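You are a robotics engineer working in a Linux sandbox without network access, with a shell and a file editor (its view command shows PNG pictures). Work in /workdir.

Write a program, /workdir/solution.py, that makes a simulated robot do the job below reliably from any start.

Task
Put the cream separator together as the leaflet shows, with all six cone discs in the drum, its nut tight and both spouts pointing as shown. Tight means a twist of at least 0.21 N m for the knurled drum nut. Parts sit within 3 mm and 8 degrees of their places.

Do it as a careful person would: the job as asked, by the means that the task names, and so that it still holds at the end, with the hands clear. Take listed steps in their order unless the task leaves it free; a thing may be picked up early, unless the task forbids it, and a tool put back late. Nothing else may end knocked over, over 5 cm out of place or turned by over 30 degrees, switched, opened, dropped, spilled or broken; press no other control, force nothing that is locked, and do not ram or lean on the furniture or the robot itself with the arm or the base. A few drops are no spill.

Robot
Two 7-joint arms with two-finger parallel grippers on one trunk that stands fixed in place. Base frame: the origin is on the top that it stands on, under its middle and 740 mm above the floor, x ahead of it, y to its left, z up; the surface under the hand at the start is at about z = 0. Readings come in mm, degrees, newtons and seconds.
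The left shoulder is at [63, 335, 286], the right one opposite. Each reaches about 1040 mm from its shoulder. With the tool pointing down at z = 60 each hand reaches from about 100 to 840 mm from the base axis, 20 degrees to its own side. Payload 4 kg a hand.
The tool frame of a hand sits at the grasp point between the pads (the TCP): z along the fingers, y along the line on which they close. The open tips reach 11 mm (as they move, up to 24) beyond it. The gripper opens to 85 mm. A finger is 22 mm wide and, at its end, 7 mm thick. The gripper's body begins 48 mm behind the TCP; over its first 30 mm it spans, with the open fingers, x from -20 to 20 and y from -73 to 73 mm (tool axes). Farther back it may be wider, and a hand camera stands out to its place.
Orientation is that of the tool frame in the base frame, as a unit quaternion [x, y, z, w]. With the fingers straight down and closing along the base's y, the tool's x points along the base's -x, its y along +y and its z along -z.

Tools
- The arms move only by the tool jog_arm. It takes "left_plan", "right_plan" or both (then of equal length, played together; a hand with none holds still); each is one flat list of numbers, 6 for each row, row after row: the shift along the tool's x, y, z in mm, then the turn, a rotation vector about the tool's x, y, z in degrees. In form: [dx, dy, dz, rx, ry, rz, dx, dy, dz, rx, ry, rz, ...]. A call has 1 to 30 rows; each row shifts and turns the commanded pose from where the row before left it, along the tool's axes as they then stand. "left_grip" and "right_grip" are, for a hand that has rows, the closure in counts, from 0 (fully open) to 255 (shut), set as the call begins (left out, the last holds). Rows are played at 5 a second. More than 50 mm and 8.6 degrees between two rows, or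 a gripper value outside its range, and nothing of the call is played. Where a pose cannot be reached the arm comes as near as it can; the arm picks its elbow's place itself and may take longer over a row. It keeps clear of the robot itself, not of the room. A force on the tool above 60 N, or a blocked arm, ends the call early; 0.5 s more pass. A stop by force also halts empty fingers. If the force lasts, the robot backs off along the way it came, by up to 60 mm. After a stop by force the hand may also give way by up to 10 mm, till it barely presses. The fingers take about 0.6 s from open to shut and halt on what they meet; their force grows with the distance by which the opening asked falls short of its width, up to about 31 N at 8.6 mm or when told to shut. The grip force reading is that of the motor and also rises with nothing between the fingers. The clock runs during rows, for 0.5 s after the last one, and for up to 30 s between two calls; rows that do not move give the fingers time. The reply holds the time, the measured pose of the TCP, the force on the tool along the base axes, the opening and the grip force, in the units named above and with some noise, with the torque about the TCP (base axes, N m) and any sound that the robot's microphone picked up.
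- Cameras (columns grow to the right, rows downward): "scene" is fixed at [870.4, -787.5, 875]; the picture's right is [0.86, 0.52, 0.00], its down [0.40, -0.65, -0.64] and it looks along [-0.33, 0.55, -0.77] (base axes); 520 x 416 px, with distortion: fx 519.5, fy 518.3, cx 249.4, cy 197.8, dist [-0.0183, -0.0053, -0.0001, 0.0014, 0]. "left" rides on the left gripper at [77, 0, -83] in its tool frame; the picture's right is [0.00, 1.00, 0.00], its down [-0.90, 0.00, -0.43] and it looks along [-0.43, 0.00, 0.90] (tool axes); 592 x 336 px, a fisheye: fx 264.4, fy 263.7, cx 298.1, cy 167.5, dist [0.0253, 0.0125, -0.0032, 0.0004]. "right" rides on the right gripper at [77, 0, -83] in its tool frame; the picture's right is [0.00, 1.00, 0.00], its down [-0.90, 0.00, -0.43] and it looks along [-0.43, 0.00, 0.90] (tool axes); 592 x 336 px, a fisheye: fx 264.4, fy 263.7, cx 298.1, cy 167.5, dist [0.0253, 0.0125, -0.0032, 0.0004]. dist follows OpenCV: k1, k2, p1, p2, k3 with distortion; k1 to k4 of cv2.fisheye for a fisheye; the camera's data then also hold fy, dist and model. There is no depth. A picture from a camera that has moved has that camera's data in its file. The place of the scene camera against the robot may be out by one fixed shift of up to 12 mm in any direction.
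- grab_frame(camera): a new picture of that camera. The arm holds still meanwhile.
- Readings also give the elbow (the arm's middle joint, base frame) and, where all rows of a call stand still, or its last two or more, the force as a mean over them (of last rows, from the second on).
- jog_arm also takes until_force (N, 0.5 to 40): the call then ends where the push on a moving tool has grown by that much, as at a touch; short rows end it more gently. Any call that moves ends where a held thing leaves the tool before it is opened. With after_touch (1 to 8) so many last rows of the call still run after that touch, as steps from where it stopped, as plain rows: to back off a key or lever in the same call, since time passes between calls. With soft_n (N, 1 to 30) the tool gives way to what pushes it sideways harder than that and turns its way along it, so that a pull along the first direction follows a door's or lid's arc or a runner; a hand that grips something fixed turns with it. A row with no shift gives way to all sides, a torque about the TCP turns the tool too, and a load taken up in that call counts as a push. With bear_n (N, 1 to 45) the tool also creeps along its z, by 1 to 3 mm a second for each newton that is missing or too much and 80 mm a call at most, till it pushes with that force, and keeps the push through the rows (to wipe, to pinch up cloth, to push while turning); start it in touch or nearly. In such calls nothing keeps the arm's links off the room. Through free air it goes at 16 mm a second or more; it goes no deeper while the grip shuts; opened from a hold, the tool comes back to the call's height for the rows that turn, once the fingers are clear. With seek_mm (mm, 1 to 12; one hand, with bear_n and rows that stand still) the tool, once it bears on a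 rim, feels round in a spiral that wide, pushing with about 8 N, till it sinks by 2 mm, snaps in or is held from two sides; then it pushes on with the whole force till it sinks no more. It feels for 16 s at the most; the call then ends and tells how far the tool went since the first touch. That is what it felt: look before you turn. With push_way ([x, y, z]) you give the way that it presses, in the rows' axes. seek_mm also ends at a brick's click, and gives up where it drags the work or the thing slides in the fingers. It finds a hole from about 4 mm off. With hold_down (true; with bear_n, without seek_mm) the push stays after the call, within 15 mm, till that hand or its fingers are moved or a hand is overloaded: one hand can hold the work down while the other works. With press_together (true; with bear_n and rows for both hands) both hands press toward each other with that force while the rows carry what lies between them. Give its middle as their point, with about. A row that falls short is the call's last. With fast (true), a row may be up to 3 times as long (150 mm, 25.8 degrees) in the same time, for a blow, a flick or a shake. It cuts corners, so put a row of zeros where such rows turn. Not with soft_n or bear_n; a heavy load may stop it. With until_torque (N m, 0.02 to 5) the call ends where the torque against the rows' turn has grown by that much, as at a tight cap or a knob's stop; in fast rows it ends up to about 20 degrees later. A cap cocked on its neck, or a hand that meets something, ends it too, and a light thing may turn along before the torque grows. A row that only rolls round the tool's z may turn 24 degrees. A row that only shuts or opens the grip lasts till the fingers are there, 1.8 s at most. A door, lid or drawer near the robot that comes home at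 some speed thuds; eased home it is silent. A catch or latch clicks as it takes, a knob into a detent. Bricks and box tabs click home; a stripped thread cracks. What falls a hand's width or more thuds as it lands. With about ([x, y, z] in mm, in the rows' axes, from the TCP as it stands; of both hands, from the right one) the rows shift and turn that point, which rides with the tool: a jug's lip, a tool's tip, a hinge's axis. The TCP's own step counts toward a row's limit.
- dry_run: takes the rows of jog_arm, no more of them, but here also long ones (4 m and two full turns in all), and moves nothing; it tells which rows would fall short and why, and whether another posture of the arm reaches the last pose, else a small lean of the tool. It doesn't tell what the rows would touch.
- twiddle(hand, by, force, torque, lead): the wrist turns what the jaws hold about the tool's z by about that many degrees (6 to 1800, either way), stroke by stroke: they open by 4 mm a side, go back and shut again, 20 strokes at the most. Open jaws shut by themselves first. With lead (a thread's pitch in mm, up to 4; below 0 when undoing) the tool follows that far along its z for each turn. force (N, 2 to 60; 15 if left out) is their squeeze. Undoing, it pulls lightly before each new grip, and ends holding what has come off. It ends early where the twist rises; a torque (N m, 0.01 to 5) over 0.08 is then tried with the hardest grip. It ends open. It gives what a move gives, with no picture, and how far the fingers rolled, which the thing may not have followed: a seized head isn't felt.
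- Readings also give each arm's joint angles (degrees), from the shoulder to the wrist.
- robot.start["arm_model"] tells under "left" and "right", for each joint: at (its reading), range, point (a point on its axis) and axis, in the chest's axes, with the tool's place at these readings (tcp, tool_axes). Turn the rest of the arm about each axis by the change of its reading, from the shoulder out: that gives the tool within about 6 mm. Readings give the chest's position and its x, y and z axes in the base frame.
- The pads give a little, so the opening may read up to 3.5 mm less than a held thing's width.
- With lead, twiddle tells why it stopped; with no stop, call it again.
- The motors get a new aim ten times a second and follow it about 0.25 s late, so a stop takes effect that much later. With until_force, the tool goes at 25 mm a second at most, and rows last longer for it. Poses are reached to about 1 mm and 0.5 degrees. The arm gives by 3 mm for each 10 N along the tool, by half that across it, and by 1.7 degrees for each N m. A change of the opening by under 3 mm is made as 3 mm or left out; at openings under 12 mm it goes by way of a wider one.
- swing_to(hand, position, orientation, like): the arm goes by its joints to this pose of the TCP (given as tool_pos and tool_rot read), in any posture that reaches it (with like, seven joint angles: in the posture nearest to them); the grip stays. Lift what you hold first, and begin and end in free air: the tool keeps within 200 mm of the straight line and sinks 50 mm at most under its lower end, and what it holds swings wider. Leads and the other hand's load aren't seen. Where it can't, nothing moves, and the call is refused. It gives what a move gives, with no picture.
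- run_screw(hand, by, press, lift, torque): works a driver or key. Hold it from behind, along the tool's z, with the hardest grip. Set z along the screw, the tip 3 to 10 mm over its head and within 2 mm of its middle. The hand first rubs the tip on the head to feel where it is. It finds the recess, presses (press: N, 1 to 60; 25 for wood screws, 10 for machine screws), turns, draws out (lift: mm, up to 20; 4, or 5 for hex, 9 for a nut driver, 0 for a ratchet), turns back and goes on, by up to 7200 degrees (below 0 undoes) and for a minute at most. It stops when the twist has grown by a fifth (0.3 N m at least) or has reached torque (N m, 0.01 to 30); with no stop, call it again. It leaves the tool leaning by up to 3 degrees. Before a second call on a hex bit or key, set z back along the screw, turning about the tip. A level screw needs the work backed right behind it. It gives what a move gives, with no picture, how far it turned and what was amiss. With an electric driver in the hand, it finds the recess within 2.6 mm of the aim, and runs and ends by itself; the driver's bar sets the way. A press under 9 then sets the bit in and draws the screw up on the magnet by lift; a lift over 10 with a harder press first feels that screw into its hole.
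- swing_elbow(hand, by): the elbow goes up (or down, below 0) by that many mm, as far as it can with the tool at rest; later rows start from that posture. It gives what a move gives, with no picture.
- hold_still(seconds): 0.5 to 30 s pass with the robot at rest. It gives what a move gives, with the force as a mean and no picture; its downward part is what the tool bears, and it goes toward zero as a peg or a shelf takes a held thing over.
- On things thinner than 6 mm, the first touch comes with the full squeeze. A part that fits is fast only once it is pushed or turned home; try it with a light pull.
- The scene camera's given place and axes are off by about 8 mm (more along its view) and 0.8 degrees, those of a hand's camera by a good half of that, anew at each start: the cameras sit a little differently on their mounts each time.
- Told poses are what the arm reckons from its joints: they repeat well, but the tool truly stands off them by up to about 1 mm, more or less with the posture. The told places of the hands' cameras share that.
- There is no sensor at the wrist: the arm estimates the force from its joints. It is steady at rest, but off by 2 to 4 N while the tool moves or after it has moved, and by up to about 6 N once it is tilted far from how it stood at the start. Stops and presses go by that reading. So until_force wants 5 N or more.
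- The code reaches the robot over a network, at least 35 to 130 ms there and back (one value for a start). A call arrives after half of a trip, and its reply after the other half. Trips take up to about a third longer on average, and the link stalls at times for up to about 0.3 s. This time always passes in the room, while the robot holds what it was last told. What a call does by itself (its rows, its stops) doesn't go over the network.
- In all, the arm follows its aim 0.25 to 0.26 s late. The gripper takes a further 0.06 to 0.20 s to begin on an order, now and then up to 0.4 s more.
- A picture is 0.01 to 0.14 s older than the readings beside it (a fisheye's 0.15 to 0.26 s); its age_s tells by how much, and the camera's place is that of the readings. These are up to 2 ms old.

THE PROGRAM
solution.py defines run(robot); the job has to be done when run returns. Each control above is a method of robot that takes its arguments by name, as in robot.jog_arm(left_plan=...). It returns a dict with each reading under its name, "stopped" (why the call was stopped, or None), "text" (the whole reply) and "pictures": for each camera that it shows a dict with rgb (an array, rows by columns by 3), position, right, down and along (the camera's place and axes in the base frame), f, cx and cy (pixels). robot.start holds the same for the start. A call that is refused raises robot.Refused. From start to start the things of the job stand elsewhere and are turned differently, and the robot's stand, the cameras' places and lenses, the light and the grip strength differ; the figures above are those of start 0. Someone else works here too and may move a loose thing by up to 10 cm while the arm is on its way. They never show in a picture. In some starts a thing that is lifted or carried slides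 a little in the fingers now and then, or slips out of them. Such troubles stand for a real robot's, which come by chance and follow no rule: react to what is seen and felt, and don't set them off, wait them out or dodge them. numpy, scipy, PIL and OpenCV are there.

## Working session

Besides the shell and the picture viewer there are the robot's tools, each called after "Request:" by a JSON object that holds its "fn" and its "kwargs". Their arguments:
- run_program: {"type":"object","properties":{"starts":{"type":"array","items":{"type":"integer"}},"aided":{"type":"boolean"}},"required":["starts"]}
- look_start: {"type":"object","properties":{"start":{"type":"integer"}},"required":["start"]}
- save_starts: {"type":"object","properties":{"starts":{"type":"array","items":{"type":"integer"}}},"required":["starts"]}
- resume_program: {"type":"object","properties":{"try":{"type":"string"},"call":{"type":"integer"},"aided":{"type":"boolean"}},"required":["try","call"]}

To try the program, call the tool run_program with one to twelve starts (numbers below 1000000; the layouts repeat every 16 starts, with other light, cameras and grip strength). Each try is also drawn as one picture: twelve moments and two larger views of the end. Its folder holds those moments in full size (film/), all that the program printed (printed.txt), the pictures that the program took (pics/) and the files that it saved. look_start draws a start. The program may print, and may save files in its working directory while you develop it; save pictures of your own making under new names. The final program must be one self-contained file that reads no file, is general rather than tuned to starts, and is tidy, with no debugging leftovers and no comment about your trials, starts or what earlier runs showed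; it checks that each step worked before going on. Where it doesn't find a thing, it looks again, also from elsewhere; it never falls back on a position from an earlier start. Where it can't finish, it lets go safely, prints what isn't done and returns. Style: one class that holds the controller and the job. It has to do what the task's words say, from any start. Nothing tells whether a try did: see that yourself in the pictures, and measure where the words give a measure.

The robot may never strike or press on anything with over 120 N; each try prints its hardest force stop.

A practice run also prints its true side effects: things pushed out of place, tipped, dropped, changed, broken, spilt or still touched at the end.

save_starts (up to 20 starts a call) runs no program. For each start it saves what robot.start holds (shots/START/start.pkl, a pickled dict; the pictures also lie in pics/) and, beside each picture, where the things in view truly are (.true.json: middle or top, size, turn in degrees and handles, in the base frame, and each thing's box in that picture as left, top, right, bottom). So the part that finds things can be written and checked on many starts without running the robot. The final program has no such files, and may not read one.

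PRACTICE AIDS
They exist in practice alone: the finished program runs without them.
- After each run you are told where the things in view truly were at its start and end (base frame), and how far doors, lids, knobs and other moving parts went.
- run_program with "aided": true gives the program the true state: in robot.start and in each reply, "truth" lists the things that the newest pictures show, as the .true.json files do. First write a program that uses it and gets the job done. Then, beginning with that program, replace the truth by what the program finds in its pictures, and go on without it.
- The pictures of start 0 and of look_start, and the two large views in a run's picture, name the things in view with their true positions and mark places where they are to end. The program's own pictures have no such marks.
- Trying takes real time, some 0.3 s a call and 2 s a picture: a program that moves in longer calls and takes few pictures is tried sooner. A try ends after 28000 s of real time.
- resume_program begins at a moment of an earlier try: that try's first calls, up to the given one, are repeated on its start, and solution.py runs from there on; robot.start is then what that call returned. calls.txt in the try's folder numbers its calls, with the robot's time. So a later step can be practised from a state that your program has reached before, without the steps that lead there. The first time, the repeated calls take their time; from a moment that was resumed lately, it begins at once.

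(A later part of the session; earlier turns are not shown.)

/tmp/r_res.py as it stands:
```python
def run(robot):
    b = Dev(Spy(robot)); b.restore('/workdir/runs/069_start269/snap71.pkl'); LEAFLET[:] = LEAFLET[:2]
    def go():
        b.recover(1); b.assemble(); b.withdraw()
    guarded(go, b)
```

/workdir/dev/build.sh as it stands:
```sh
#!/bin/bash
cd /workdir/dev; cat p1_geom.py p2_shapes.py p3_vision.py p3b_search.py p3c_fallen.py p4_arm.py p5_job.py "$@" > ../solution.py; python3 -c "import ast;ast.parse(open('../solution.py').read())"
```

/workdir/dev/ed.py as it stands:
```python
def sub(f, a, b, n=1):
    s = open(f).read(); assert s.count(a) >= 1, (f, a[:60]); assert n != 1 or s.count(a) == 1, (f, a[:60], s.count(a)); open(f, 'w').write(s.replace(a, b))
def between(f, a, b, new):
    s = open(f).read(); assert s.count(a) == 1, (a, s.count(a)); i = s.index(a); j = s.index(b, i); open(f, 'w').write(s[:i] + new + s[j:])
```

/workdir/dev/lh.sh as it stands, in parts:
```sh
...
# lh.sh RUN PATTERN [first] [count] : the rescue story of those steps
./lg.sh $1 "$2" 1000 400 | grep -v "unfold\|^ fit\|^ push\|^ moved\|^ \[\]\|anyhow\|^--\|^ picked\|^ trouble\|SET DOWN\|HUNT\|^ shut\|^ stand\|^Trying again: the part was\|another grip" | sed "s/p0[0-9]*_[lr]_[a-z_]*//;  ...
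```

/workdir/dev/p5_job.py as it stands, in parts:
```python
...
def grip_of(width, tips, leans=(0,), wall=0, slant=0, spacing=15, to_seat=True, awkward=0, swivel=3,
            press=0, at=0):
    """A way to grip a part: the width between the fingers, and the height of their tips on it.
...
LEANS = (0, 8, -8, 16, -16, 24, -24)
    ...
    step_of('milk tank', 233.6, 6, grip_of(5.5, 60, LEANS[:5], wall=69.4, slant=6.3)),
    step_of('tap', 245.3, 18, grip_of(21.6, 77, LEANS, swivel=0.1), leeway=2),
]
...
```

```bash
cd /workdir; cat dev/p2_shapes.py; for r in runs/065_* runs/069_* runs/072_*; do echo -n "$r: "; awk '/^-- 15 milk tank/{f=1} f&&/check/{print $0}' $r/log.txt | sed 's/p0[0-9]*_[lr]_//; s/\[\]$//; s/  */ /g' | tr '\n' '|' | cut -c1-400; echo; done
```

```text
# ---------------------------------------------------------------------------------- the parts

def cup(paint, height, floor=()):
    """The wall that both spouts and the float chamber share: a skirt below and a lip on top."""
    return solid(paint, [(40.3, 0), (43.7, 0), (43.7, height - 6), (39.7, height - 6),
                         (39.7, height - 1), (39.2, height - 0.4), (36.2, height - 0.4),
                         (36.2, height - 10), (40.3, height - 10), *floor])


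def pipe(paint, height):
    return rod(paint, 7.9, 0, 59.5, at=(42, 0, height), axis=(1, 0, -0.18))


SHAPES = {
    'stand': [block('red', 59.5, 74.8, 2.5, 10, rounding=24),
              solid('red', [(0, 10), (44.7, 10), (35.5, 22), (33.5, 28), (32.5, 38), (32.5, 93.6),
                            (46, 93.6), (46, 99.6), (39.6, 99.6), (39.6, 104.4), (37.5, 106.5),
                            (0, 106.5)]),
              rod('pale', 9.1, 106.5, 111.7), block('pale', 3.8, 3.8, 111.7, 123.3),
              rod('red', 16, 28, 50, at=(0, 0, 74.4), axis=X),
              block('pale', 4.3, 4.3, 50, 81.8, at=(0, 0, 74.4), axis=X)],
    'crank': [block('red', 10.5, 10.5, 0, 24.7, rounding=1.3),
              block('red', 25.6, 6.8, 17, 24.8, at=(36.2, 0, 0)),
              solid('black', [(0, 24.8), (6.6, 24.8), (10.7, 31.5), (10.7, 63.8), (6.7, 69),
                              (0, 69)], at=(54, 0, 0))],
    'drum bottom': [solid('pale', [(0, 0), (15, 0), (15, 8), (29, 8), (29, 16), (11, 18),
                                   (11, 31.5), (8, 31.5), (8, 79.7), (6, 83), (0, 83)])],
    'sealing ring': [solid('black', [(24, 0), (29, 0), (29, 4), (24, 4)])],
    'cone disc': [solid('pale', [(22, 0), (24, 0), (24, 1.8), (12.6, 16), (8.6, 16), (8.6, 13.5),
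                                  (11, 13.5)])],
    'drum hood': [solid('pale', [(26, 0), (29.1, 0), (29.1, 28.8), (15.6, 45.3), (15.6, 49.2),
                                  (8.6, 49.2), (8.6, 45), (12, 45), (26, 27)])],
    'drum nut': [solid('yellow', [(8.3, 0), (14.1, 0), (14.1, 12), (8.3, 12)])],
    'skim milk spout': [cup('blue', 68), pipe('blue', 43.6)],
    'cream spout': [cup('yellow', 42, [(40.3, 14), (17.9, 27), (17.9, 25), (40.3, 12)]),
                    pipe('yellow', 20)],
    'float chamber': [cup('pale', 42, [(40.3, 11.7), (26.9, 11.7), (26.9, 16.7), (23, 16.7),
                                        (23, 11.7), (0, 11.7), (0, 9), (40.3, 9)])],
    'float': [solid('red', [(0, 0), (19, 0), (22, 2.6), (22, 10.8), (5.7, 12.4), (5.7, 27),
                            (4.5, 28), (0, 28)])],
    'milk tank': [solid('pale', [(40.3, 0), (43.6, 0), (43.6, 8.6), (66.5, 43.5), (70.3, 53),
                                  (74, 85), (70.6, 85), (67.2, 54), (63.5, 44.5), (42.1, 11.7),
                                  (0, 11.7), (0, 9), (40.3, 9)]),
                  solid('pale', [(5.8, 11.7), (10, 11.7), (10, 29), (5.8, 29)])],
    'tap': [solid('black', [(0, 74.7), (7, 74.7), (10.8, 77.7), (10.8, 90.8), (8.8, 92.8),
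                            (0, 92.8)]),
            rod('pale', 4.7, 0, 74.7)],
    'plinth': [rod('wood', 26.2, -12, 0)],
    'holder': [rod('wood', 14.2, 0, 22)],
    'peg': [solid('wood', [(0, -11), (14, -11), (14, 0), (7.5, 0), (7.5, 23), (0, 23)])],
    'rack': [block('wood', 160, 125, 0, 10, rounding=12)],
    'tray': [block('wood', 165, 155, 0, 10, rounding=12)],
    'leaflet': [block('pale', 160, 210, -1, 0, at=(-93, 0, 131), axis=(131, 0, 93))],
}
ON_RACK = [('rack', np.eye(4)),
           *((kind, shift(-40, 0, 22)) for kind in ('plinth', 'sealing ring')),
           *((kind, shift(-120, 85, 10)) for kind in ('holder', 'tap')),
           *((kind, shift(x, y, 21)) for x in (40, 120) for y in (85, 0, -85)
             for kind in ('peg', 'cone disc'))]
SHAPES['full rack'] = merged((SHAPES[kind], pose) for kind, pose in ON_RACK)
BOARDS, POSTS = ('rack', 'tray'), ('plinth', 'holder', 'peg')
FIXTURES = ('stand', 'full rack', 'tray', 'leaflet')


def tip_reach(opening):
    """How far the fingertips stand beyond the tool's centre point at this opening."""
    return np.sqrt(57.15 ** 2 - (opening / 2 - 5) ** 2) - 32.5


PAD = block('black', 11, 3.35, -36.4, 0, rounding=0.3)
KNUCKLE = block('black', 20, 18, -70, -27)


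def fingers(tool, opening, piece=PAD):
    """Both pads, or both knuckles, as bodies."""
    aside = opening / 2 + piece.core[1] + piece.profile[1, 0] + (0.3 if piece is PAD else 2)
    return [([piece], tool @ shift(0, side * aside, tip_reach(opening))) for side in (-1, 1)]
runs/065_start227:  check 0.73 [ 0.2 -0.7 -1.2] z[ 0.1 -0.7] yaw -0.0 misfit 1.7 abs [-0.1 -0.3] milk_tank | check 0.50 [ 0.2 0.1 -0.2] z[-0.1 0.4] yaw -0.0 misfit 0.5 abs [ 1.2 -0.5] tap |

runs/065_start228:  check 0.73 [ 1.1 0.8 -0.5] z[-0.1 0.2] yaw 0.1 misfit 1.5 abs [-0.6 0.2] milk_tank | check 0.53 [-0.2 -2.1 1.5] z[0.5 8.3] yaw -0.1 misfit 5.2 abs [ 1.7 -0.5] tap | check 0.58 [-0.1 -0.3 -0.1] z[-0.7 -0.2] yaw -0.0 misfit 0.8 abs [-0.1 -0.4] tap |

runs/065_start229:  check 0.79 [ 0.3 -0.3 -0.3] z[-0.2 0. ] yaw 0.0 misfit 0.4 abs [-0.2 -0.4] milk_tank | check 0.53 [ 0.1 0.1 -0.1] z[-0.4 0.2] yaw 0.0 misfit 0.3 abs [-0.7 -0.6] tap |

runs/065_start230:  check 0.62 [ 1.5 -0.8 -0.9] z[ 0.5 -0.4] yaw 0.1 misfit 2.3 abs [0.6 0.1] milk_tank | check 0.57 [-0.5 -0.3 -0.3] z[-1.5 -0.5] yaw -0.0 misfit 1.9 abs [ 2. -0.3] tap |

runs/065_start231:  check 0.74 [-0.1 -0. -0.5] z[-0.4 0.2] yaw -0.0 misfit 0.7 abs [0.5 0.3] milk_tank | check 0.53 [1.2 1.4 0.8] z[-0.6 5. ] yaw 0.0 misfit 5.6 abs [0.1 0.4] tap | check 0.53 [-0.3 -0.3 1.2] z[-2. -0.2] yaw 0.0 misfit 2.3 abs [ 2. -0.5] tap | check 0.59 [-0.3 -0. -0.2] z[-0. 0.4] yaw 0.0 misfit 0.5 abs [ 1.4 -0.5] tap |

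runs/065_start232:  check 0.77 [ 0. -0.1 -0.8] z[-0.1 0.3] yaw -0.0 misfit 0.8 abs [-0.7 0.3] milk_tank | check 0.54 [-0.3 -0.1 0. ] z[-0.2 0.5] yaw 0.0 misfit 0.6 abs [-0.8 -0.7] tap |

runs/065_start233:  check 0.70 [-0.5 0. 0.1] z[ 0.2 -0.1] yaw 0.0 misfit 0.3 abs [-0.4 -0. ] milk_tank | check 0.58 [ 0.4 -0.1 -0.4] z[ 1.2 -0.5] yaw 0.0 misfit 1.5 abs [0.1 0.6] tap |

runs/065_start234:  check 0.75 [ 0.3 -0.7 0.5] z[-0.2 0.3] yaw -0.0 misfit 0.7 abs [1. 0.8] milk_tank | check 0.59 [0.2 0.2 0.2] z[0.2 0.1] yaw -0.0 misfit 0.5 abs [0.6 0.4] tap |

runs/065_start235:  check 0.77 [-0.2 -1.4 -0.3] z[-0.2 -0.2] yaw -0.0 misfit 1.6 abs [0.3 0.4] milk_tank | check 0.53 [-0.1 -0.1 -0.1] z[-0.2 0.2] yaw 0.0 misfit 0.4 abs [ 0.7 -0.7] tap |

runs/065_start236:  check 0.70 [-0.4 0.9 0. ] z[ 0.1 -0.2] yaw -0.0 misfit 0.8 abs [-0.8 -0.3] milk_tank | check 0.57 [-0.3 0.2 -0.2] z[-0.1 -0.3] yaw -0.0 misfit 0.4 abs [-0.4 -0.6] tap |

runs/065_start237:  check 0.74 [ 0.7 0.3 -0.5] z[-0.1 -0.2] yaw -0.1 misfit 0.8 abs [-0.3 0.7] milk_tank | check 0.56 [ 0.6 0.1 -0.2] z[1.1 0.4] yaw -0.0 misfit 1.6 abs [0.6 1. ] tap |

runs/065_start238:  check 0.70 [-0.3 0.5 -0.1] z[ 0.3 -0.3] yaw 0.0 misfit 0.3 abs [-0.6 -0.5] milk_tank | check 0.52 [-0.2 0. -0. ] z[0. 1.] yaw -0.0 misfit 0.9 abs [-0.5 -0.3] tap |

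runs/069_start259:  check 0.73 [ 0.4 -0.7 -0.5] z[ 0.1 -0.4] yaw -0.0 misfit 1.2 abs [0.2 0. ] milk_tank | check 0.65 [-0.5 -0.1 0.1] z[ 0.7 -0.1] yaw -0.0 misfit 0.4 abs [ 1.1 -0.6] tap |

runs/069_start260:  check 0.80 [ 0.2 -0.3 0. ] z[-0.2 0. ] yaw 0.0 misfit 0.3 abs [-0.3 -0.1] milk_tank | check 0.56 [0.3 0.3 0. ] z[-0.4 0.8] yaw 0.0 misfit 0.9 abs [-0.8 -0.2] tap |

runs/069_start261:  check 0.76 [-0.4 0.2 -0.9] z[-0.4 -0.1] yaw 0.0 misfit 1.1 abs [-0.9 -0.5] milk_tank | check 0.60 [-0.8 3. -0.2] z[ 4.9 -6. ] yaw 0.2 misfit 4.8 abs [-3.9 -2.2] tap | check 0.55 [-0.3 0.5 0. ] z[-0.1 -0.1] yaw -0.0 misfit 0.6 abs [-1.8 -1.2] tap |

runs/069_start262:  check 0.74 [ 0.2 -0.5 -0.8] z[-0. -0.6] yaw 0.0 misfit 1.3 abs [0. 0.4] milk_tank | check 0.53 [ 0.4 0.2 -0.1] z[-0.2 0.5] yaw 0.0 misfit 0.7 abs [1. 0.5] tap |

runs/069_start263:  check 0.73 [ 0.3 -0.4 -0.1] z[-0.1 -0. ] yaw -0.0 misfit 0.5 abs [-0.5 0.5] milk_tank | check 0.55 [-0.2 0.4 -0.3] z[-2.4 0.9] yaw -0.0 misfit 2.4 abs [ 0.4 -0.5] tap | check 0.56 [0. 0.1 0. ] z[ 0.2 -0.2] yaw -0.0 misfit 0.2 abs [-0.1 0.4] tap |

runs/069_start264:  check 0.74 [ 1. -0.6 -0.5] z[0.1 0.4] yaw -0.0 misfit 1.3 abs [0. 0.1] milk_tank | check 0.57 [-0.3 -0.1 -0.1] z[-0.3 0.4] yaw 0.0 misfit 0.6 abs [ 0.1 -0.1] tap |

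runs/069_start265:  check 0.69 [-0.7 0.3 -0.3] z[ 0.1 -0.1] yaw 0.0 misfit 0.6 abs [-1.1 0.6] milk_tank | check 0.50 [-0.4 0.2 0.5] z[-2.1 0.4] yaw -0.1 misfit 2.2 abs [-0.6 -0.8] tap | check 0.51 [ 0. -0.1 0.1] z[2.8 7.6] yaw -0.2 misfit 6.5 abs [-0.4 -0.1] tap | check 0.57 [-0.2 -0.3 -0.1] z[-0.9 0.2] yaw 0.0 misfit 1.0 abs [-0.5 -0. ] tap |

runs/069_start266:  check 0.77 [0.8 0.1 0.1] z[-0.1 0.2] yaw -0.0 misfit 0.8 abs [-0.2 0.6] milk_tank | check 0.52 [-0. 0.1 -0.2] z[-0.6 0.4] yaw 0.0 misfit 0.6 abs [-1. 0.2] tap |

runs/069_start267:  check 0.76 [ 1.4 -0.3 -0.3] z[ 0. -0.1] yaw 0.0 misfit 1.5 abs [-0.4 1.1] milk_tank | check 0.56 [0.1 0.2 0. ] z[-0.5 0.9] yaw 0.0 misfit 1.0 abs [-0.6 0.9] tap |

runs/069_start268:  check 0.66 [-0.8 0.5 -0.1] z[-0.2 -0.5] yaw -0.0 misfit 1.0 abs [-1.1 0.3] milk_tank | check 0.43 [-0.8 -0.1 0.8] z[5.3 4.1] yaw -0.2 misfit 4.8 abs [-0. -0.7] tap | check 0.52 [-0.2 -0.1 -0.3] z[-0.7 0.3] yaw -0.0 misfit 0.8 abs [-0.5 -0.4] tap |

runs/069_start269: 
runs/069_start270:  check 0.75 [-0.4 -0.2 0. ] z[ 0.2 -0.4] yaw -0.0 misfit 0.5 abs [-0.3 -0.1] milk_tank | check 0.61 [0. 0.1 0. ] z[-0.6 0.7] yaw 0.0 misfit 0.8 abs [-0.3 0.8] tap |

runs/072_start271:  check 0.74 [-0.2 -1.5 -0.5] z[-0.5 -0.3] yaw 0.0 misfit 1.9 abs [ 0.4 -0.4] milk_tank | check 0.47 [-1.6 -0.1 0.9] z[1.7 6.7] yaw -0.1 misfit 5.3 abs [ 1.5 -2.1] tap | check 0.52 [-0.6 -0. 1. ] z[-2.2 2.3] yaw 0.1 misfit 3.2 abs [ 1.1 -1.2] tap | check 0.57 [ 0.2 -0.1 -0.1] z[ 0. -0.4] yaw -0.0 misfit 0.5 abs [ 1.1 -0. ] tap |

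runs/072_start272:  check 0.72 [ 1.4 -0.9 -0.5] z[0.3 0.2] yaw -0.0 misfit 1.9 abs [-0.1 1.4] milk_tank | check 0.56 [-0.1 -0. -0.1] z[-0.1 0.2] yaw 0.0 misfit 0.3 abs [-0. 1.1] tap |

runs/072_start273:  check 0.70 [-0.8 -0.3 -0. ] z[-0. -0.3] yaw 0.0 misfit 1.0 abs [0.1 0.4] milk_tank | check 0.49 [ 0.8 -0. -0.4] z[ 1.1 -1. ] yaw 0.0 misfit 1.9 abs [1.1 0.5] tap |

runs/072_start274:  check 0.76 [-0.1 0.3 -0.6] z[-0.1 -0.4] yaw 0.0 misfit 0.6 abs [0.2 0. ] milk_tank | check 0.56 [-0.3 -0.1 -0.3] z[0.1 0.3] yaw 0.0 misfit 0.4 abs [ 0.7 -0.4] tap |

runs/072_start275:  check 0.75 [-0.8 0.7 -0.6] z[-0.1 -0.4] yaw 0.0 misfit 1.0 abs [-1.4 -0.2] milk_tank | check 0.50 [ 0.3 0.1 -0.1] z[-0.5 0.3] yaw -0.0 misfit 0.4 abs [-0.5 0. ] tap |

runs/072_start276:  check 0.77 [ 0.1 -0.6 -0.6] z[-0.3 -0.1] yaw 0.0 misfit 0.9 abs [ 0.3 -0. ] milk_tank | check 0.55 [-0.9 -2. 0.7] z[1.8 8. ] yaw -0.1 misfit 5.1 abs [ 2.3 -1.5] tap | check 0.62 [-0.1 -0.3 0. ] z[-0.6 -0. ] yaw -0.0 misfit 0.7 abs [ 0.4 -0.7] tap |

runs/072_start277:  check 0.73 [ 0.7 -0.6 -0.3] z[-0.2 -0.1] yaw 0.0 misfit 1.0 abs [-0.2 0.6] milk_tank | check 0.51 [-0. 0.1 -0.2] z[-0.3 0.3] yaw 0.0 misfit 0.5 abs [0.3 0.4] tap |

runs/072_start278:  check 0.74 [-0.4 0.5 -0.8] z[-0.1 -0.4] yaw -0.0 misfit 1.0 abs [-0.8 -0.4] milk_tank | check 0.56 [1.1 0.1 0.6] z[-3.1 5.8] yaw 0.2 misfit 5.0 abs [0.8 0.6] tap | check 0.49 [0.1 0.1 0. ] z[ 0.2 -0.3] yaw 0.0 misfit 0.3 abs [ 0.7 -0.1] tap |

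runs/072_start279:  check 0.75 [ 0.7 -0.2 -0.3] z[-0.1 0.2] yaw -0.0 misfit 0.7 abs [ 0.2 -0.1] milk_tank | check 0.53 [1. 2.8 0.2] z[-4.6 -0. ] yaw -0.0 misfit 3.9 abs [-2.1 0.1] tap | check 0.57 [ 1.5 2.6 -0.4] z[-0.9 4.8] yaw 0.0 misfit 6.5 abs [-2.3 0.4] tap | check 0.55 [ 0.4 -0.1 1.1] z[-6.4 1.8] yaw 0.1 misfit 5.0 abs [0.3 0.3] tap | check 0.56 [0. 0. 0.] z[0.5 0.3] yaw 0.0 misfit 0.5 abs [0.3 0.1] tap |

runs/072_start280:  check 0.75 [ 0.5 -0.6 -0.2] z[-0.1 0.2] yaw 0.0 misfit 0.6 abs [0.2 0.3] milk_tank | check 0.52 [ 0.1 0. -0.2] z[-0.1 0.4] yaw 0.0 misfit 0.4 abs [0.4 0.5] tap |

runs/072_start281:  check 0.75 [-0.1 -0.5 -0.4] z[-0.1 0.3] yaw -0.0 misfit 0.5 abs [-0. 0.7] milk_tank | check 0.48 [-0.3 1. 0.4] z[-2.1 -5.3] yaw -0.1 misfit 3.9 abs [-1.2 1. ] tap | check 0.54 [ 0.2 -0.1 -0.7] z[ 0.9 -1. ] yaw 0.0 misfit 1.5 abs [0. 1.6] tap |

runs/072_start282:  check 0.75 [ 0.7 0.2 -0.3] z[-0.1 0.1] yaw -0.0 misfit 0.7 abs [-0.2 0.2] milk_tank | check 0.55 [ 0.1 0.1 -0.2] z[-0.5 0. ] yaw 0.0 misfit 0.4 abs [0.6 0.6] tap |
```

```bash
cd /workdir/dev; mkdir -p old/c21; cp p*.py x_debug.py old/c21/
python3 - <<'E'
from ed import sub
sub('p5_job.py', "grip_of(21.6, 77, LEANS, swivel=0.1), leeway=2),", "grip_of(21.6, 77, LEANS, swivel=0.1), leeway=1.3),")
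E
grep -n "step_of('tap'" p5_job.py
./build.sh x_debug.py r_all.py; cat r_all.py; cat mock.py | head -40
```

```text
57:    step_of('tap', 245.3, 18, grip_of(21.6, 77, LEANS, swivel=0.1), leeway=1.3),
def run(robot):
    b = Dev(Spy(robot)); guarded(b.run, b)
"""kinematic stand-in: catches crashes only"""
import sys, os, pickle, glob, numpy as np
from scipy.spatial.transform import Rotation
G={}; exec(compile(open('/workdir/solution.py').read(),'solution.py','exec'),G)
S=int(sys.argv[1]); stand,things=pickle.load(open(f'/workdir/dev/world{S}.pkl','rb'))
class Mock:
    Refused=type('Refused',(Exception,),{})
    def __init__(s,d):
        s.s=pickle.load(open('/workdir/shots/4/start.pkl','rb')); s.pic={h:pickle.load(open(f'{d}/{h[0]}_over0.pkl','rb'))['pic'] for h in('left','right')}
        s.s.update(stopped=None,text=''); s.start=dict(s.s); s.rows=0
    def pose(s,h):
        p=G['shift'](s.s[h+'_tool_pos']); p[:3,:3]=Rotation.from_quat(s.s[h+'_tool_rot']).as_matrix(); return p
    def jog_arm(s,**k):
        for h in('left','right'):
            if h+'_plan' in k:
                p=s.pose(h); R=np.reshape(k[h+'_plan'],(-1,6)); assert len(R)<=30
                for r in R:
                    assert np.linalg.norm(r[:3])<=50 and (np.linalg.norm(r[3:])<=8.6 or np.linalg.norm(r[3:5])<1e-6 and abs(r[5])<=24),r
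                    p=p@G['motion'](r)
                    if G['slack'](h,p)<-2: print('SLACK',h,round(G['slack'](h,p)),p[:3,3].round())
                s.s[h+'_elbow']=G['elbow_for'](h,p)[0]; s.s[h+'_tool_pos']=list(p[:3,3]); s.s[h+'_tool_rot']=Rotation.from_matrix(p[:3,:3]).as_quat(); s.s['time']+=.2*len(R)+.6
                if h+'_grip' in k: s.s[h+'_opening']=85.3-.3345*k[h+'_grip'] if k[h+'_grip']<255 else W[0]; s.s[h+'_finger_force']=.5
        return dict(s.s,stopped=None)
    def grab_frame(s,camera):
        P=dict(s.pic[camera]); c=s.pose(camera)@G['MOUNT']; P.update(position=c[:3,3],right=c[:3,0],down=c[:3,1],along=c[:3,2],rgb=np.full_like(P['rgb'],128))
        return dict(s.s,pictures={camera:P})
    def swing_elbow(s, **k): return s.jog_arm(**{k["hand"] + "_plan": [0] * 6})
    def swing_to(s,hand,position,orientation,**k): s.s[hand+'_tool_pos']=position; s.s[hand+'_tool_rot']=orientation; s.s[hand+'_elbow']=[0,0,900]; return dict(s.s)
    def twiddle(s,**k): return dict(s.s,stopped='rose to the torque',**{'fingers rolled':3})
    def __getattr__(s,n): return lambda **k: dict(s.s)
W=[0]; _plan=G['Assembler'].plan
def plan(s,st,th):
    p=_plan(s,st,th)
    if p and not s.load: W[0]=p.grip.width
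    return p
G['Assembler'].plan=plan; G['aimed']=lambda v,k,p,o:(p,.6)
B=[]; A=G['Assembler']; init=A.__init__
A.__init__=lambda s,r:(init(s,r),B.append(s))[0]
G['mount_from_pads']=lambda v:G['MOUNT']; G['slide']=lambda v,sh,p,o,*a,**k:-np.linalg.norm(o,axis=1)
G['nudged']=lambda v,sh,p,*a,**k:G['raised'](p,8) if len(a[1])==7*7*19 else p
```

```bash
cd /workdir/dev; cat p1_geom.py p4_arm.py
```

```text
"""Assembles the cream separator from its loose parts, in the leaflet's order.

Every part is described as a few solids. The hand cameras find a part by matching the outline
of those solids to the edges in their pictures: on the table, in the hand and in its place.
Lengths are in mm, angles in degrees, poses are 4 x 4 matrices in the base frame.
"""
import contextlib
import functools
import itertools
from types import SimpleNamespace

import cv2
import numpy as np
from scipy.spatial.transform import Rotation

X, Y, Z = np.eye(3)


# ---------------------------------------------------------------------------------- geometry

def dot(a, b):
    return np.einsum('...i,...i->...', a, b)


def norm(v):
    return np.sqrt(dot(v, v))


def unit(v):
    return v / (norm(v)[..., None] + 1e-12)


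def wrap(angle):
    return (angle + 180) % 360 - 180


def heading(angle):
    return np.array([np.cos(np.radians(angle)), np.sin(np.radians(angle)), 0.0])


def bearing(v):
    return np.degrees(np.arctan2(v[1], v[0]))


def angle_between(a, b):
    return np.degrees(np.arctan2(norm(np.cross(a, b)), np.dot(a, b)))


def shift(*offset):
    pose = np.eye(4)
    pose[:3, 3] = np.ravel(offset)
    return pose


def turn(vector, about=(0, 0, 0)):
    """The turn by a rotation vector about a point."""
    pose = np.eye(4)
    pose[:3, :3] = Rotation.from_rotvec(np.array(vector, float), degrees=True).as_matrix()
    pose[:3, 3] = about - pose[:3, :3] @ about
    return pose


def rotation_vector(pose):
    return Rotation.from_matrix(pose[:3, :3]).as_rotvec(degrees=True)


def swing(a, b):
    """The rotation vector of the shortest turn that takes direction a to direction b."""
    normal = np.cross(a, b)
    if norm(normal) < 1e-9:
        normal = np.cross(a, X if abs(a[0]) < 0.9 else Y)
    return unit(normal) * angle_between(a, b)


def inverse(pose):
    return np.linalg.inv(pose)


def apply(pose, points):
    return np.asarray(points, float) @ pose[:3, :3].T + pose[:3, 3]


def tilt_of(pose):
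    return angle_between(pose[:3, 2], Z)


def grid(*ranges):
    """All offsets within these (extent, step) ranges along x, y and z."""
    axes = [np.arange(-(extent // step), extent // step + 1) * step for extent, step in ranges]
    return np.stack(np.meshgrid(*axes), -1).reshape(-1, 3).astype(float)


def pointing_down(yaw):
    """The tool's attitude with the fingers down and the camera on the side of that bearing."""
    return turn(Z * yaw) @ turn(X * 180)


# ---------------------------------------------------------------------------------- solids

def changed(record, **fields):
    return SimpleNamespace(**{**vars(record), **fields})


def solid(paint, profile, core=(0, 0), at=(0, 0, 0), axis=Z):
    """A closed profile of (radius, height) points, swept round an axis or round a rectangle."""
    profile, core = np.array(profile, float), np.array(core, float)
    pose = shift(at) @ turn(swing(Z, unit(np.array(axis, float))))
    radius = profile[:, 0].max()
    per_quarter = int(np.clip(radius / 2, 2 if core.any() else 4, 16))
    spine, outward = [], []
    for quarter in range(4):
        corner, after = (core * np.sign(heading(90 * q + 45)[:2]) for q in (quarter, quarter + 1))
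        straight = int(np.ceil(norm(after - corner) / 4))
        for k in range(per_quarter):
            spine.append(corner)
            outward.append(heading(90 * (quarter + k / per_quarter)))
        for k in range(straight + bool(straight)):
            spine.append(corner + (after - corner) * k / straight)
            outward.append(heading(90 * (quarter + 1)))
    spine, outward = np.pad(spine, ((0, 0), (0, 1))), np.array(outward)

    def sweep(radius_height):
        r, z = np.array(radius_height).T[:, :, None, None]
        return r * outward + z * Z

    sides = np.roll(profile, -1, axis=0) - profile
    normals = unit(sides)[:, ::-1] * (1, -1)
    before = np.roll(normals, 1, axis=0)
    sharp = ((normals * before).sum(1) < 0.9) & (profile[:, 0] > 0)
    skin = [(start + side * (k + 0.5) / n, normal)
            for start, side, normal in zip(profile, sides, normals)
            for n in [int(np.ceil(norm(side) / 3.5))] for k in range(n)
            if start[0] + abs(side[0]) > 0]
    skin_points, skin_normals = np.array(skin).transpose(1, 0, 2)

    lid = grid((core[0], 3), (core[1], 3), (0, 1)) + Z * profile[:, 1].max()
    cloud = [(spine + sweep(points)).reshape(-1, 3) for points in (skin_points, profile)]
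    low = profile[:, 1].min() - 1
    section = np.zeros((int(4 * (np.ptp(profile[:, 1]) + 2)) + 1, int(4 * radius) + 6), np.uint8)
    cv2.fillPoly(section, [np.round((profile - (0, low)) * 4).astype(np.int32)], 1)
    section = cv2.erode(section, np.ones((5, 5), np.uint8), borderType=cv2.BORDER_REPLICATE)
    return SimpleNamespace(
        paint=paint, pose=pose, profile=profile, core=core, low=low, section=section.astype(bool),
        middle=apply(pose, Z * (low + 1 + np.ptp(profile[:, 1]) / 2)),
        size=np.hypot(radius + np.hypot(*core), np.ptp(profile[:, 1]) / 2),
        creases=spine + sweep(profile[sharp]), along=np.cross(Z, outward),
        faces=np.array([sweep(before[sharp]), sweep(normals[sharp])]),
        evenly=np.arange(len(spine)) % np.clip(radius // profile[sharp, :1], 1, 4) == 0,
        skin=spine + sweep(skin_points), normals=sweep(skin_normals),
        uphill=sweep(skin_normals[:, ::-1] * (-1, 1)),
        cloud=np.vstack([*cloud, lid] if core.any() else cloud))


def rod(paint, radius, low, high, **where):
    return solid(paint, [(0, low), (radius, low), (radius, high), (0, high)], **where)


def block(paint, half_x, half_y, low, high, rounding=0.8, **where):
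    return rod(paint, rounding, low, high, core=(half_x - rounding, half_y - rounding), **where)


def inside(piece, points):
    """Which points, in the solid's own frame, lie within it."""
    across = np.maximum(np.abs(points[..., :2]) - piece.core, 0)
    rows = np.clip((points[..., 2] - piece.low) * 4 + 0.5, 0, len(piece.section) - 1)
    columns = np.minimum(np.hypot(across[..., 0], across[..., 1]) * 4 + 0.5,
                         piece.section.shape[1] - 1)
    return piece.section[rows.astype(int), columns.astype(int)]


def hidden(points, eye, bodies):
    """Which points lie behind one of the bodies, each a shape and its pose, seen from the eye."""
    covered = np.zeros(len(points), bool)
    rays = unit(eye - points)
    for shape, pose in bodies:
        for piece in shape:
            offset = apply(pose, piece.middle) - points
            abreast = dot(offset, rays)
            half_chord = np.sqrt((piece.size ** 2 - dot(offset, offset) + abreast ** 2).clip(0))
            near = np.flatnonzero((half_chord > 0) & (abreast + half_chord > 1) & ~covered)
            if len(near):
                steps = np.linspace(np.maximum(abreast - half_chord, 1)[near],
                                    (abreast + half_chord)[near], int(piece.size) + 8).T
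                march = points[near, None] + steps[..., None] * rays[near, None]
                covered[near] = inside(piece, apply(inverse(pose @ piece.pose), march)).any(1)
    return covered


def outline(shape, pose, eye, others=()):
    """Points and directions of the creases and silhouettes that the eye sees of a shape."""
    points, directions = [], []
    for piece in shape:
        frame = pose @ piece.pose
        local = apply(inverse(frame), eye)
        sight = local - piece.creases
        facing = (dot(sight, piece.faces) > 0).any(0) & piece.evenly
        found = [piece.creases[facing]]
        along = [np.broadcast_to(piece.along, piece.creases.shape)[facing]]
        side = dot(local - piece.skin, piece.normals)
        ring, k = np.nonzero(side * np.roll(side, -1, axis=1) < 0)
        after = (k + 1) % side.shape[1]
        share = (side[ring, k] / (side[ring, k] - side[ring, after]))[:, None]
        found.append(piece.skin[ring, k] * (1 - share) + piece.skin[ring, after] * share)
        along.append(piece.uphill[ring, k])
        points.append(apply(frame, np.vstack(found)))
        directions.append(np.vstack(along) @ frame[:3, :3].T)
    points, directions = np.vstack(points), np.vstack(directions)
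    seen = ~hidden(points, eye, [(shape, pose), *others])
    return points[seen], directions[seen]


def merged(bodies):
    """Several bodies as one shape."""
    return [changed(piece, pose=pose @ piece.pose, middle=apply(pose, piece.middle))
            for shape, pose in bodies for piece in shape]


def skin_of(shape):
    return np.vstack([apply(piece.pose, piece.cloud) for piece in shape])


def gap(shape, pose, other):
    """The farthest that a point of a shape lies apart between two poses."""
    points = skin_of(shape)[::20]
    return norm(apply(pose, points) - apply(other, points)).max()


def raised(pose, height):
    return shift(Z * height) @ pose


def surface(piece, pose, count):
    """About so many points on a solid's surface, with their normals."""
    frame = pose @ piece.pose
    points, normals = piece.skin.reshape(-1, 3), piece.normals.reshape(-1, 3)
    chosen = np.random.default_rng(0).permutation(len(points))[:count]
    return apply(frame, points[chosen]), normals[chosen] @ frame[:3, :3].T


# ---------------------------------------------------------------------------------- the arms

HANDS = ('right', 'left')
OTHER = {'right': 'left', 'left': 'right'}
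SIDE = {'right': -1, 'left': 1}
SHOULDER = {hand: np.array([62, 335 * SIDE[hand], 286.0]) for hand in HANDS}
UPPER_ARM, FOREARM, HAND = 421, 314, 310
WIDEST, MM_PER_COUNT = 85.3, 0.3345
PARKED = {hand: shift(470, SIDE[hand] * 450, 300) @ pointing_down(0) for hand in HANDS}
PARKED_JOINTS = {hand: [-16 * SIDE[hand], 22, 0, 80, 0, 78, -16 * SIDE[hand]] for hand in HANDS}
FELL_SHORT = ('out of reach', 'would meet', 'was blocked', 'leant on')


def elbow_for(hand, tool):
    """The highest place of the elbow for a tool pose, and the wrist's place."""
    wrist = tool[:3, 3] - HAND * tool[:3, 2]
    span = wrist - SHOULDER[hand]
    length = norm(span)
    along = min((length ** 2 + UPPER_ARM ** 2 - FOREARM ** 2) / (2 * length), UPPER_ARM)
    upward = unit(Z - span * span[2] / length ** 2)
    return (SHOULDER[hand] + along * span / length + np.sqrt(UPPER_ARM ** 2 - along ** 2) * upward,
            wrist)


def slack(hand, tool):
    """How far the arm stays within its limits at a tool pose, roughly in degrees."""
    elbow, wrist = elbow_for(hand, tool)
    length = norm(wrist - SHOULDER[hand])
    forearm = (wrist - elbow) @ tool[:3, :3]
    bend = angle_between(forearm, Z)
    twisted = abs(bearing(forearm)) if tool[2, 2] < -0.75 else 0
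    from_trunk = max(wrist[0], abs(wrist[1]) - 100) - 170
    from_other_arm = min(SIDE[hand] * wrist[1], SIDE[hand] * tool[1, 3]) + 250
    return min(min(724 - length, length - 260, from_trunk, from_other_arm) / 2,
               113 - bend, bend - 12, 160 - twisted)


def twist(hand, tool):
    """How far the wrist is twisted. Under a steep lean, much twist lowers the elbow."""
    elbow, wrist = elbow_for(hand, tool)
    return abs(bearing((wrist - elbow) @ tool[:3, :3]))


def lean_of(tool):
    return angle_between(tool[:3, 2], -Z)


def outward(hand, place):
    """The bearing of a place from the shoulder: the yaw at which the wrist is least twisted."""
    return bearing(place - SHOULDER[hand])


def within_reach(hand, tool, limit):
    """The tool's pose, drawn into the arm's range by up to limit if it lies beyond."""
    for _ in range(limit // 3):
        if slack(hand, tool) > 0:
            break
        toward = SHOULDER[hand] + 480 * heading(outward(hand, tool[:3, 3])) - tool[:3, 3]
        tool = shift(3 * unit(toward * (1, 1, 0))) @ tool
    return tool


def upright(tool):
    """A pose above a hand that lies level: parking by way of it, the wrist does not flip over."""
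    return shift(*tool[:2, 3], max(tool[2, 3], 300)) @ pointing_down(0)


def straight_way(hand, start, goal, step):
    """Poses from start to goal, one for each row; the wrist turns the way round that it can."""
    def coordinates(tool):
        lean = swing(-Z, tool[:3, 2])
        middle = outward(hand, elbow_for(hand, tool)[1])
        yaw = bearing((turn(-lean) @ tool)[:3, 0])
        return np.r_[tool[:3, 3], lean, middle + wrap(yaw - middle)]

    first = coordinates(start)
    change = coordinates(goal) - first
    turning = norm(change[3:6]) + abs(change[6])
    count = max(1, int(np.ceil(max(norm(change[:3]) / step, turning / 8.2))))
    return [shift(c[:3]) @ turn(c[3:6]) @ pointing_down(c[6])
            for c in first + np.outer(np.arange(1, count + 1) / count, change)]


def way_over(hand, start, goal, heights, points):
    """Poses that lead the tool, and the points that ride with it, over a height map to the goal."""
    way = [start, *straight_way(hand, start, goal, 44)]
    needed = np.array([pose[2, 3] + 22 - headroom(heights, pose, points) for pose in way])
    needed = np.maximum(needed, np.maximum(np.r_[needed[1:], 0], np.r_[0, needed[:-1]]))
    needed = np.maximum(needed, [pose[2, 3] for pose in way])
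    levels = np.minimum(np.maximum.accumulate(needed), np.maximum.accumulate(needed[::-1])[::-1])
    way = [within_reach(hand, raised(pose, level - pose[2, 3]), 12)
           for pose, level in zip(way, levels)]
    if np.abs(way[-1] - goal).max() > 0.01:
        way.append(goal)
    return way[1:] if levels[0] < start[2, 3] + 1 else way


def is_passable(hand, way):
    return all(slack(hand, pose) > -2 for pose in way)


def can_get_to(hand, tool, heights):
    """Whether an open hand can come to a pose from its parking place, and so go back too."""
    return is_passable(hand, way_over(hand, PARKED[hand], tool, heights, hand_points(85)))


def rows_along(poses):
    return [np.r_[change[:3, 3], rotation_vector(change)]
            for change in (inverse(a) @ b for a, b in zip(poses, poses[1:]))]


def rolls(angle):
    """Rows that turn the tool about its own axis."""
    count = int(abs(angle) // 20) + 1
    return [np.r_[0, 0, 0, 0, 0, angle / count]] * count


def arm_room(heights, hand, tool):
    """How far the underside of the upper arm and the forearm stays above a height map."""
    elbow, wrist = elbow_for(hand, tool)
    upper, lower = np.linspace(SHOULDER[hand], elbow, 24)[4:], np.linspace(elbow, wrist, 12)
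    return headroom(heights, shift(-58 * Z), np.vstack([upper, lower]))


def opened(grip, play=12):
    """An opening of the fingers that leaves a gripped part so much play."""
    return min(grip.width + play, WIDEST)


def hand_boxes(opening):
    """Boxes round one half of the hand, camera and wrist: two corners and a spacing of points."""
    tip, half = tip_reach(opening), opening / 2
    return [((-11, half, tip - 12), (11, half + 7, tip), 5),
            ((-14, half, tip - 30), (14, half + 15, tip - 12), 9),
            ((-20, half, -48), (20, half + 28, tip - 30), 13),
            ((-20, 0, -78), (20, 50 + 0.27 * opening, -48), 14),
            ((40, 0, -100), (92, 15, -66), 15), ((-54, 0, -122), (-40, 20, -72), 15),
            ((-40, 0, -100), (40, 40, -78), 16), ((-44, 0, -310), (44, 44, -140), 30)]


@functools.lru_cache(32)
def hand_points(opening):
    """Points all over the hand, in the tool's frame."""
    boxes = ([np.linspace(a, b, int((b - a) / step) + 2) for a, b in zip(low, high)]
             for low, high, step in hand_boxes(opening))
    points = np.vstack([np.stack(np.meshgrid(*axes), -1).reshape(-1, 3) for axes in boxes])
    return np.vstack([points, points * (1, -1, 1)])


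def fouls(opening, points, margin=0):
    """Whether the hand, coming in along its fingers, meets one of these points in its frame."""
    points = np.c_[points[:, 0], np.abs(points[:, 1]), points[:, 2]]
    return any(((points[:, :2] + margin > low[:2]).all(1) & (points - margin < high).all(1)).any()
               for low, high, _ in hand_boxes(opening))


def from_under(roof, heights, tool, opening, part):
    """Where a hand that draws a part back along its fingers is out from under a roof, if it can.

    roof, part: points on them. heights: a height map that includes the roof.
    """
    roof, part = apply(inverse(tool), roof), apply(inverse(tool), part)
    behind_part = ((roof > part.min(0) - 4) & (roof < part.max(0) + 4))[:, :2].all(1)
    if behind_part.any() or fouls(opening, roof, 4):
        return None
    points = np.vstack([hand_points(opening), part])
    poses = (tool @ shift(0, 0, -back) for back in range(50, 200, 15))
    return next((pose for pose in poses if headroom(heights, pose, points) > 0), None)


def hands_clash(between, held_width, openings):
    """Whether a hand that comes in and shuts meets the other one, which then opens and leaves.

    between: the pose of the hand that comes, in the other one's frame.
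    """
    holding = apply(inverse(between), hand_points(held_width))
    come = apply(between, hand_points(min(openings)))
    return (any(fouls(opening, holding, 3) for opening in openings)
            or any(fouls(held_width + play, come, 3) for play in (0, 12)))
```

```bash
cd /workdir/dev; cat res.sh; cat r_res.py; ./res.sh 072_start281 378; tail -5 ../solution.py
```

```text
#!/bin/bash
# res.sh RUN SNAP : build a resume program
cd /workdir/dev; sed "s#SNAP#/workdir/runs/$1/snap$2.pkl#" r_res.py > /tmp/r_res.py; ./build.sh x_debug.py /tmp/r_res.py
def run(robot):
    b = Dev(Spy(robot)); b.restore('SNAP')
    def go():
        b.assemble(); b.withdraw()
    guarded(go, b)
def run(robot):
    b = Dev(Spy(robot)); b.restore('/workdir/runs/072_start281/snap378.pkl')
    def go():
        b.assemble(); b.withdraw()
    guarded(go, b)
```

Request:
{"fn": "resume_program", "kwargs": {"try": "072_start281", "call": 378, "aided": true}}

```text
start 281: the program ran to its end; ended at 824 s after 17 calls; force stops 0; side effects: none; picture: runs/073_start281/film.png
truly, at the start (base frame, mm): separator stand middle [517.0, -174.0, 62.0], turned 95.0 degrees; crank middle [461.0, 61.0, 21.0], turned 89.0 degrees; drum bottom middle [497.0, -504.0, 52.0], turned 86.0 degrees; sealing ring middle [503.0, -420.0, 24.0], turned 86.0 degrees; cone disc middle [657.0, -516.0, 29.0], turned 86.0 degrees; cone disc middle [663.0, -431.0, 29.0], turned 86.0 degrees; cone disc middle [668.0, -346.0, 29.0], turned 86.0 degrees; cone disc middle [577.0, -510.0, 29.0], turned 86.0 degrees; cone disc middle [583.0, -425.0, 29.0], turned 86.0 degrees; cone disc middle [589.0, -340.0, 29.0], turned 86.0 degrees; drum hood middle [509.0, -335.0, 35.0], turned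 86.0 degrees; skim milk spout middle [670.0, 87.0, 44.0], turned 39.0 degrees; cream spout middle [566.0, 94.0, 31.0], turned 139.0 degrees; float chamber middle [707.0, 335.0, 27.0], turned 86.0 degrees; float middle [417.0, -527.0, 24.0], turned -154.0 degrees; milk tank middle [560.0, 333.0, 49.0], turned 172.0 degrees
truly, at the end (base frame, mm): separator stand middle [517.0, -174.0, 62.0], turned 95.0 degrees; crank middle [510.0, -102.0, 47.0], turned 95.0 degrees; skim milk spout middle [539.0, -196.0, 134.0], turned 96.0 degrees; cream spout middle [536.0, -169.0, 183.0], turned 95.0 degrees; float chamber middle [517.0, -184.0, 219.0], turned 6.0 degrees; milk tank middle [518.0, -183.0, 277.0], turned 66.0 degrees; tap rod middle [518.0, -183.0, 293.0], turned 109.0 degrees; left separator board middle [543.0, -422.0, 22.0], turned 86.0 degrees; separator leaflet middle [246.0, -433.0, 133.0], turned 90.0 degrees; right separator board middle [564.0, 151.0, 5.0], turned 89.0 degrees
17 fitted; finished ; t 824.2 []
```

```bash
cd /workdir; cat runs/073_start281/log.txt | cut -c1-260
```

```text
-- 16 tap
  plan right merit 50.1 wide 40 grip 21.6/77 lean 0 [ 430.2 -326.   110.7] z[-0.  0.] yaw -4.4
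  fit tap 0.73 [ 429.2 -328.2    9.4] z[ 0. -0.] yaw -4.4
  moved 2.5  loc p0381_r_tap []
  push short -0.0 off [-1.1 -0.3 -0. ] F [-0.2, -0.6, 1.6] n 383
  shut 21.8
  picked r pos [429.0, -328.4, 143.4] open 21.8 30.0 q [2, 20, 2, 115, -1, 44, -2] elb -1 n 386
  held 0.44 d [-0.4  0.1  0.2] [-0.2 -0.   0. ] open 21.8 p0388_r_tap [] [ 518.  -181.8  277.6]
  stand 0.66 d [ 0.1  0.1 -0.1] drift [-0.4  1.2] yaw 94.6 ['T[517.0, -174.0, 62.0] y95.0 t0 z[0.0, 124.0]']
  push short 1.6 off [-0.   0.2  1.6] F [-0.8, -1.0, 2.4] n 390
  stand 0.67 d [ 0.3  0.4 -0. ] drift [-0.1  1.6] yaw 94.7 ['T[517.0, -174.0, 62.0] y95.0 t0 z[0.0, 124.0]']
  check 0.51 [-0.1 -0.  -0.2] z[-0.   0.4] yaw 0.0 misfit 0.4 abs [-0.1  1.2] p0394_r_tap []
== snap 394 t=821.5 cpu=2 tap
```

```bash
cd /workdir/dev; ./build.sh; awk 'length>100' ../solution.py; wc -l ../solution.py; tail -4 ../solution.py; python3 -m pyflakes ../solution.py 2>&1 | head; cp ../solution.py old/c21/solution_clean.py
```

```text
2545 ../solution.py


def run(robot):
    Assembler(robot).run()
python3.13: No module named pyflakes
```

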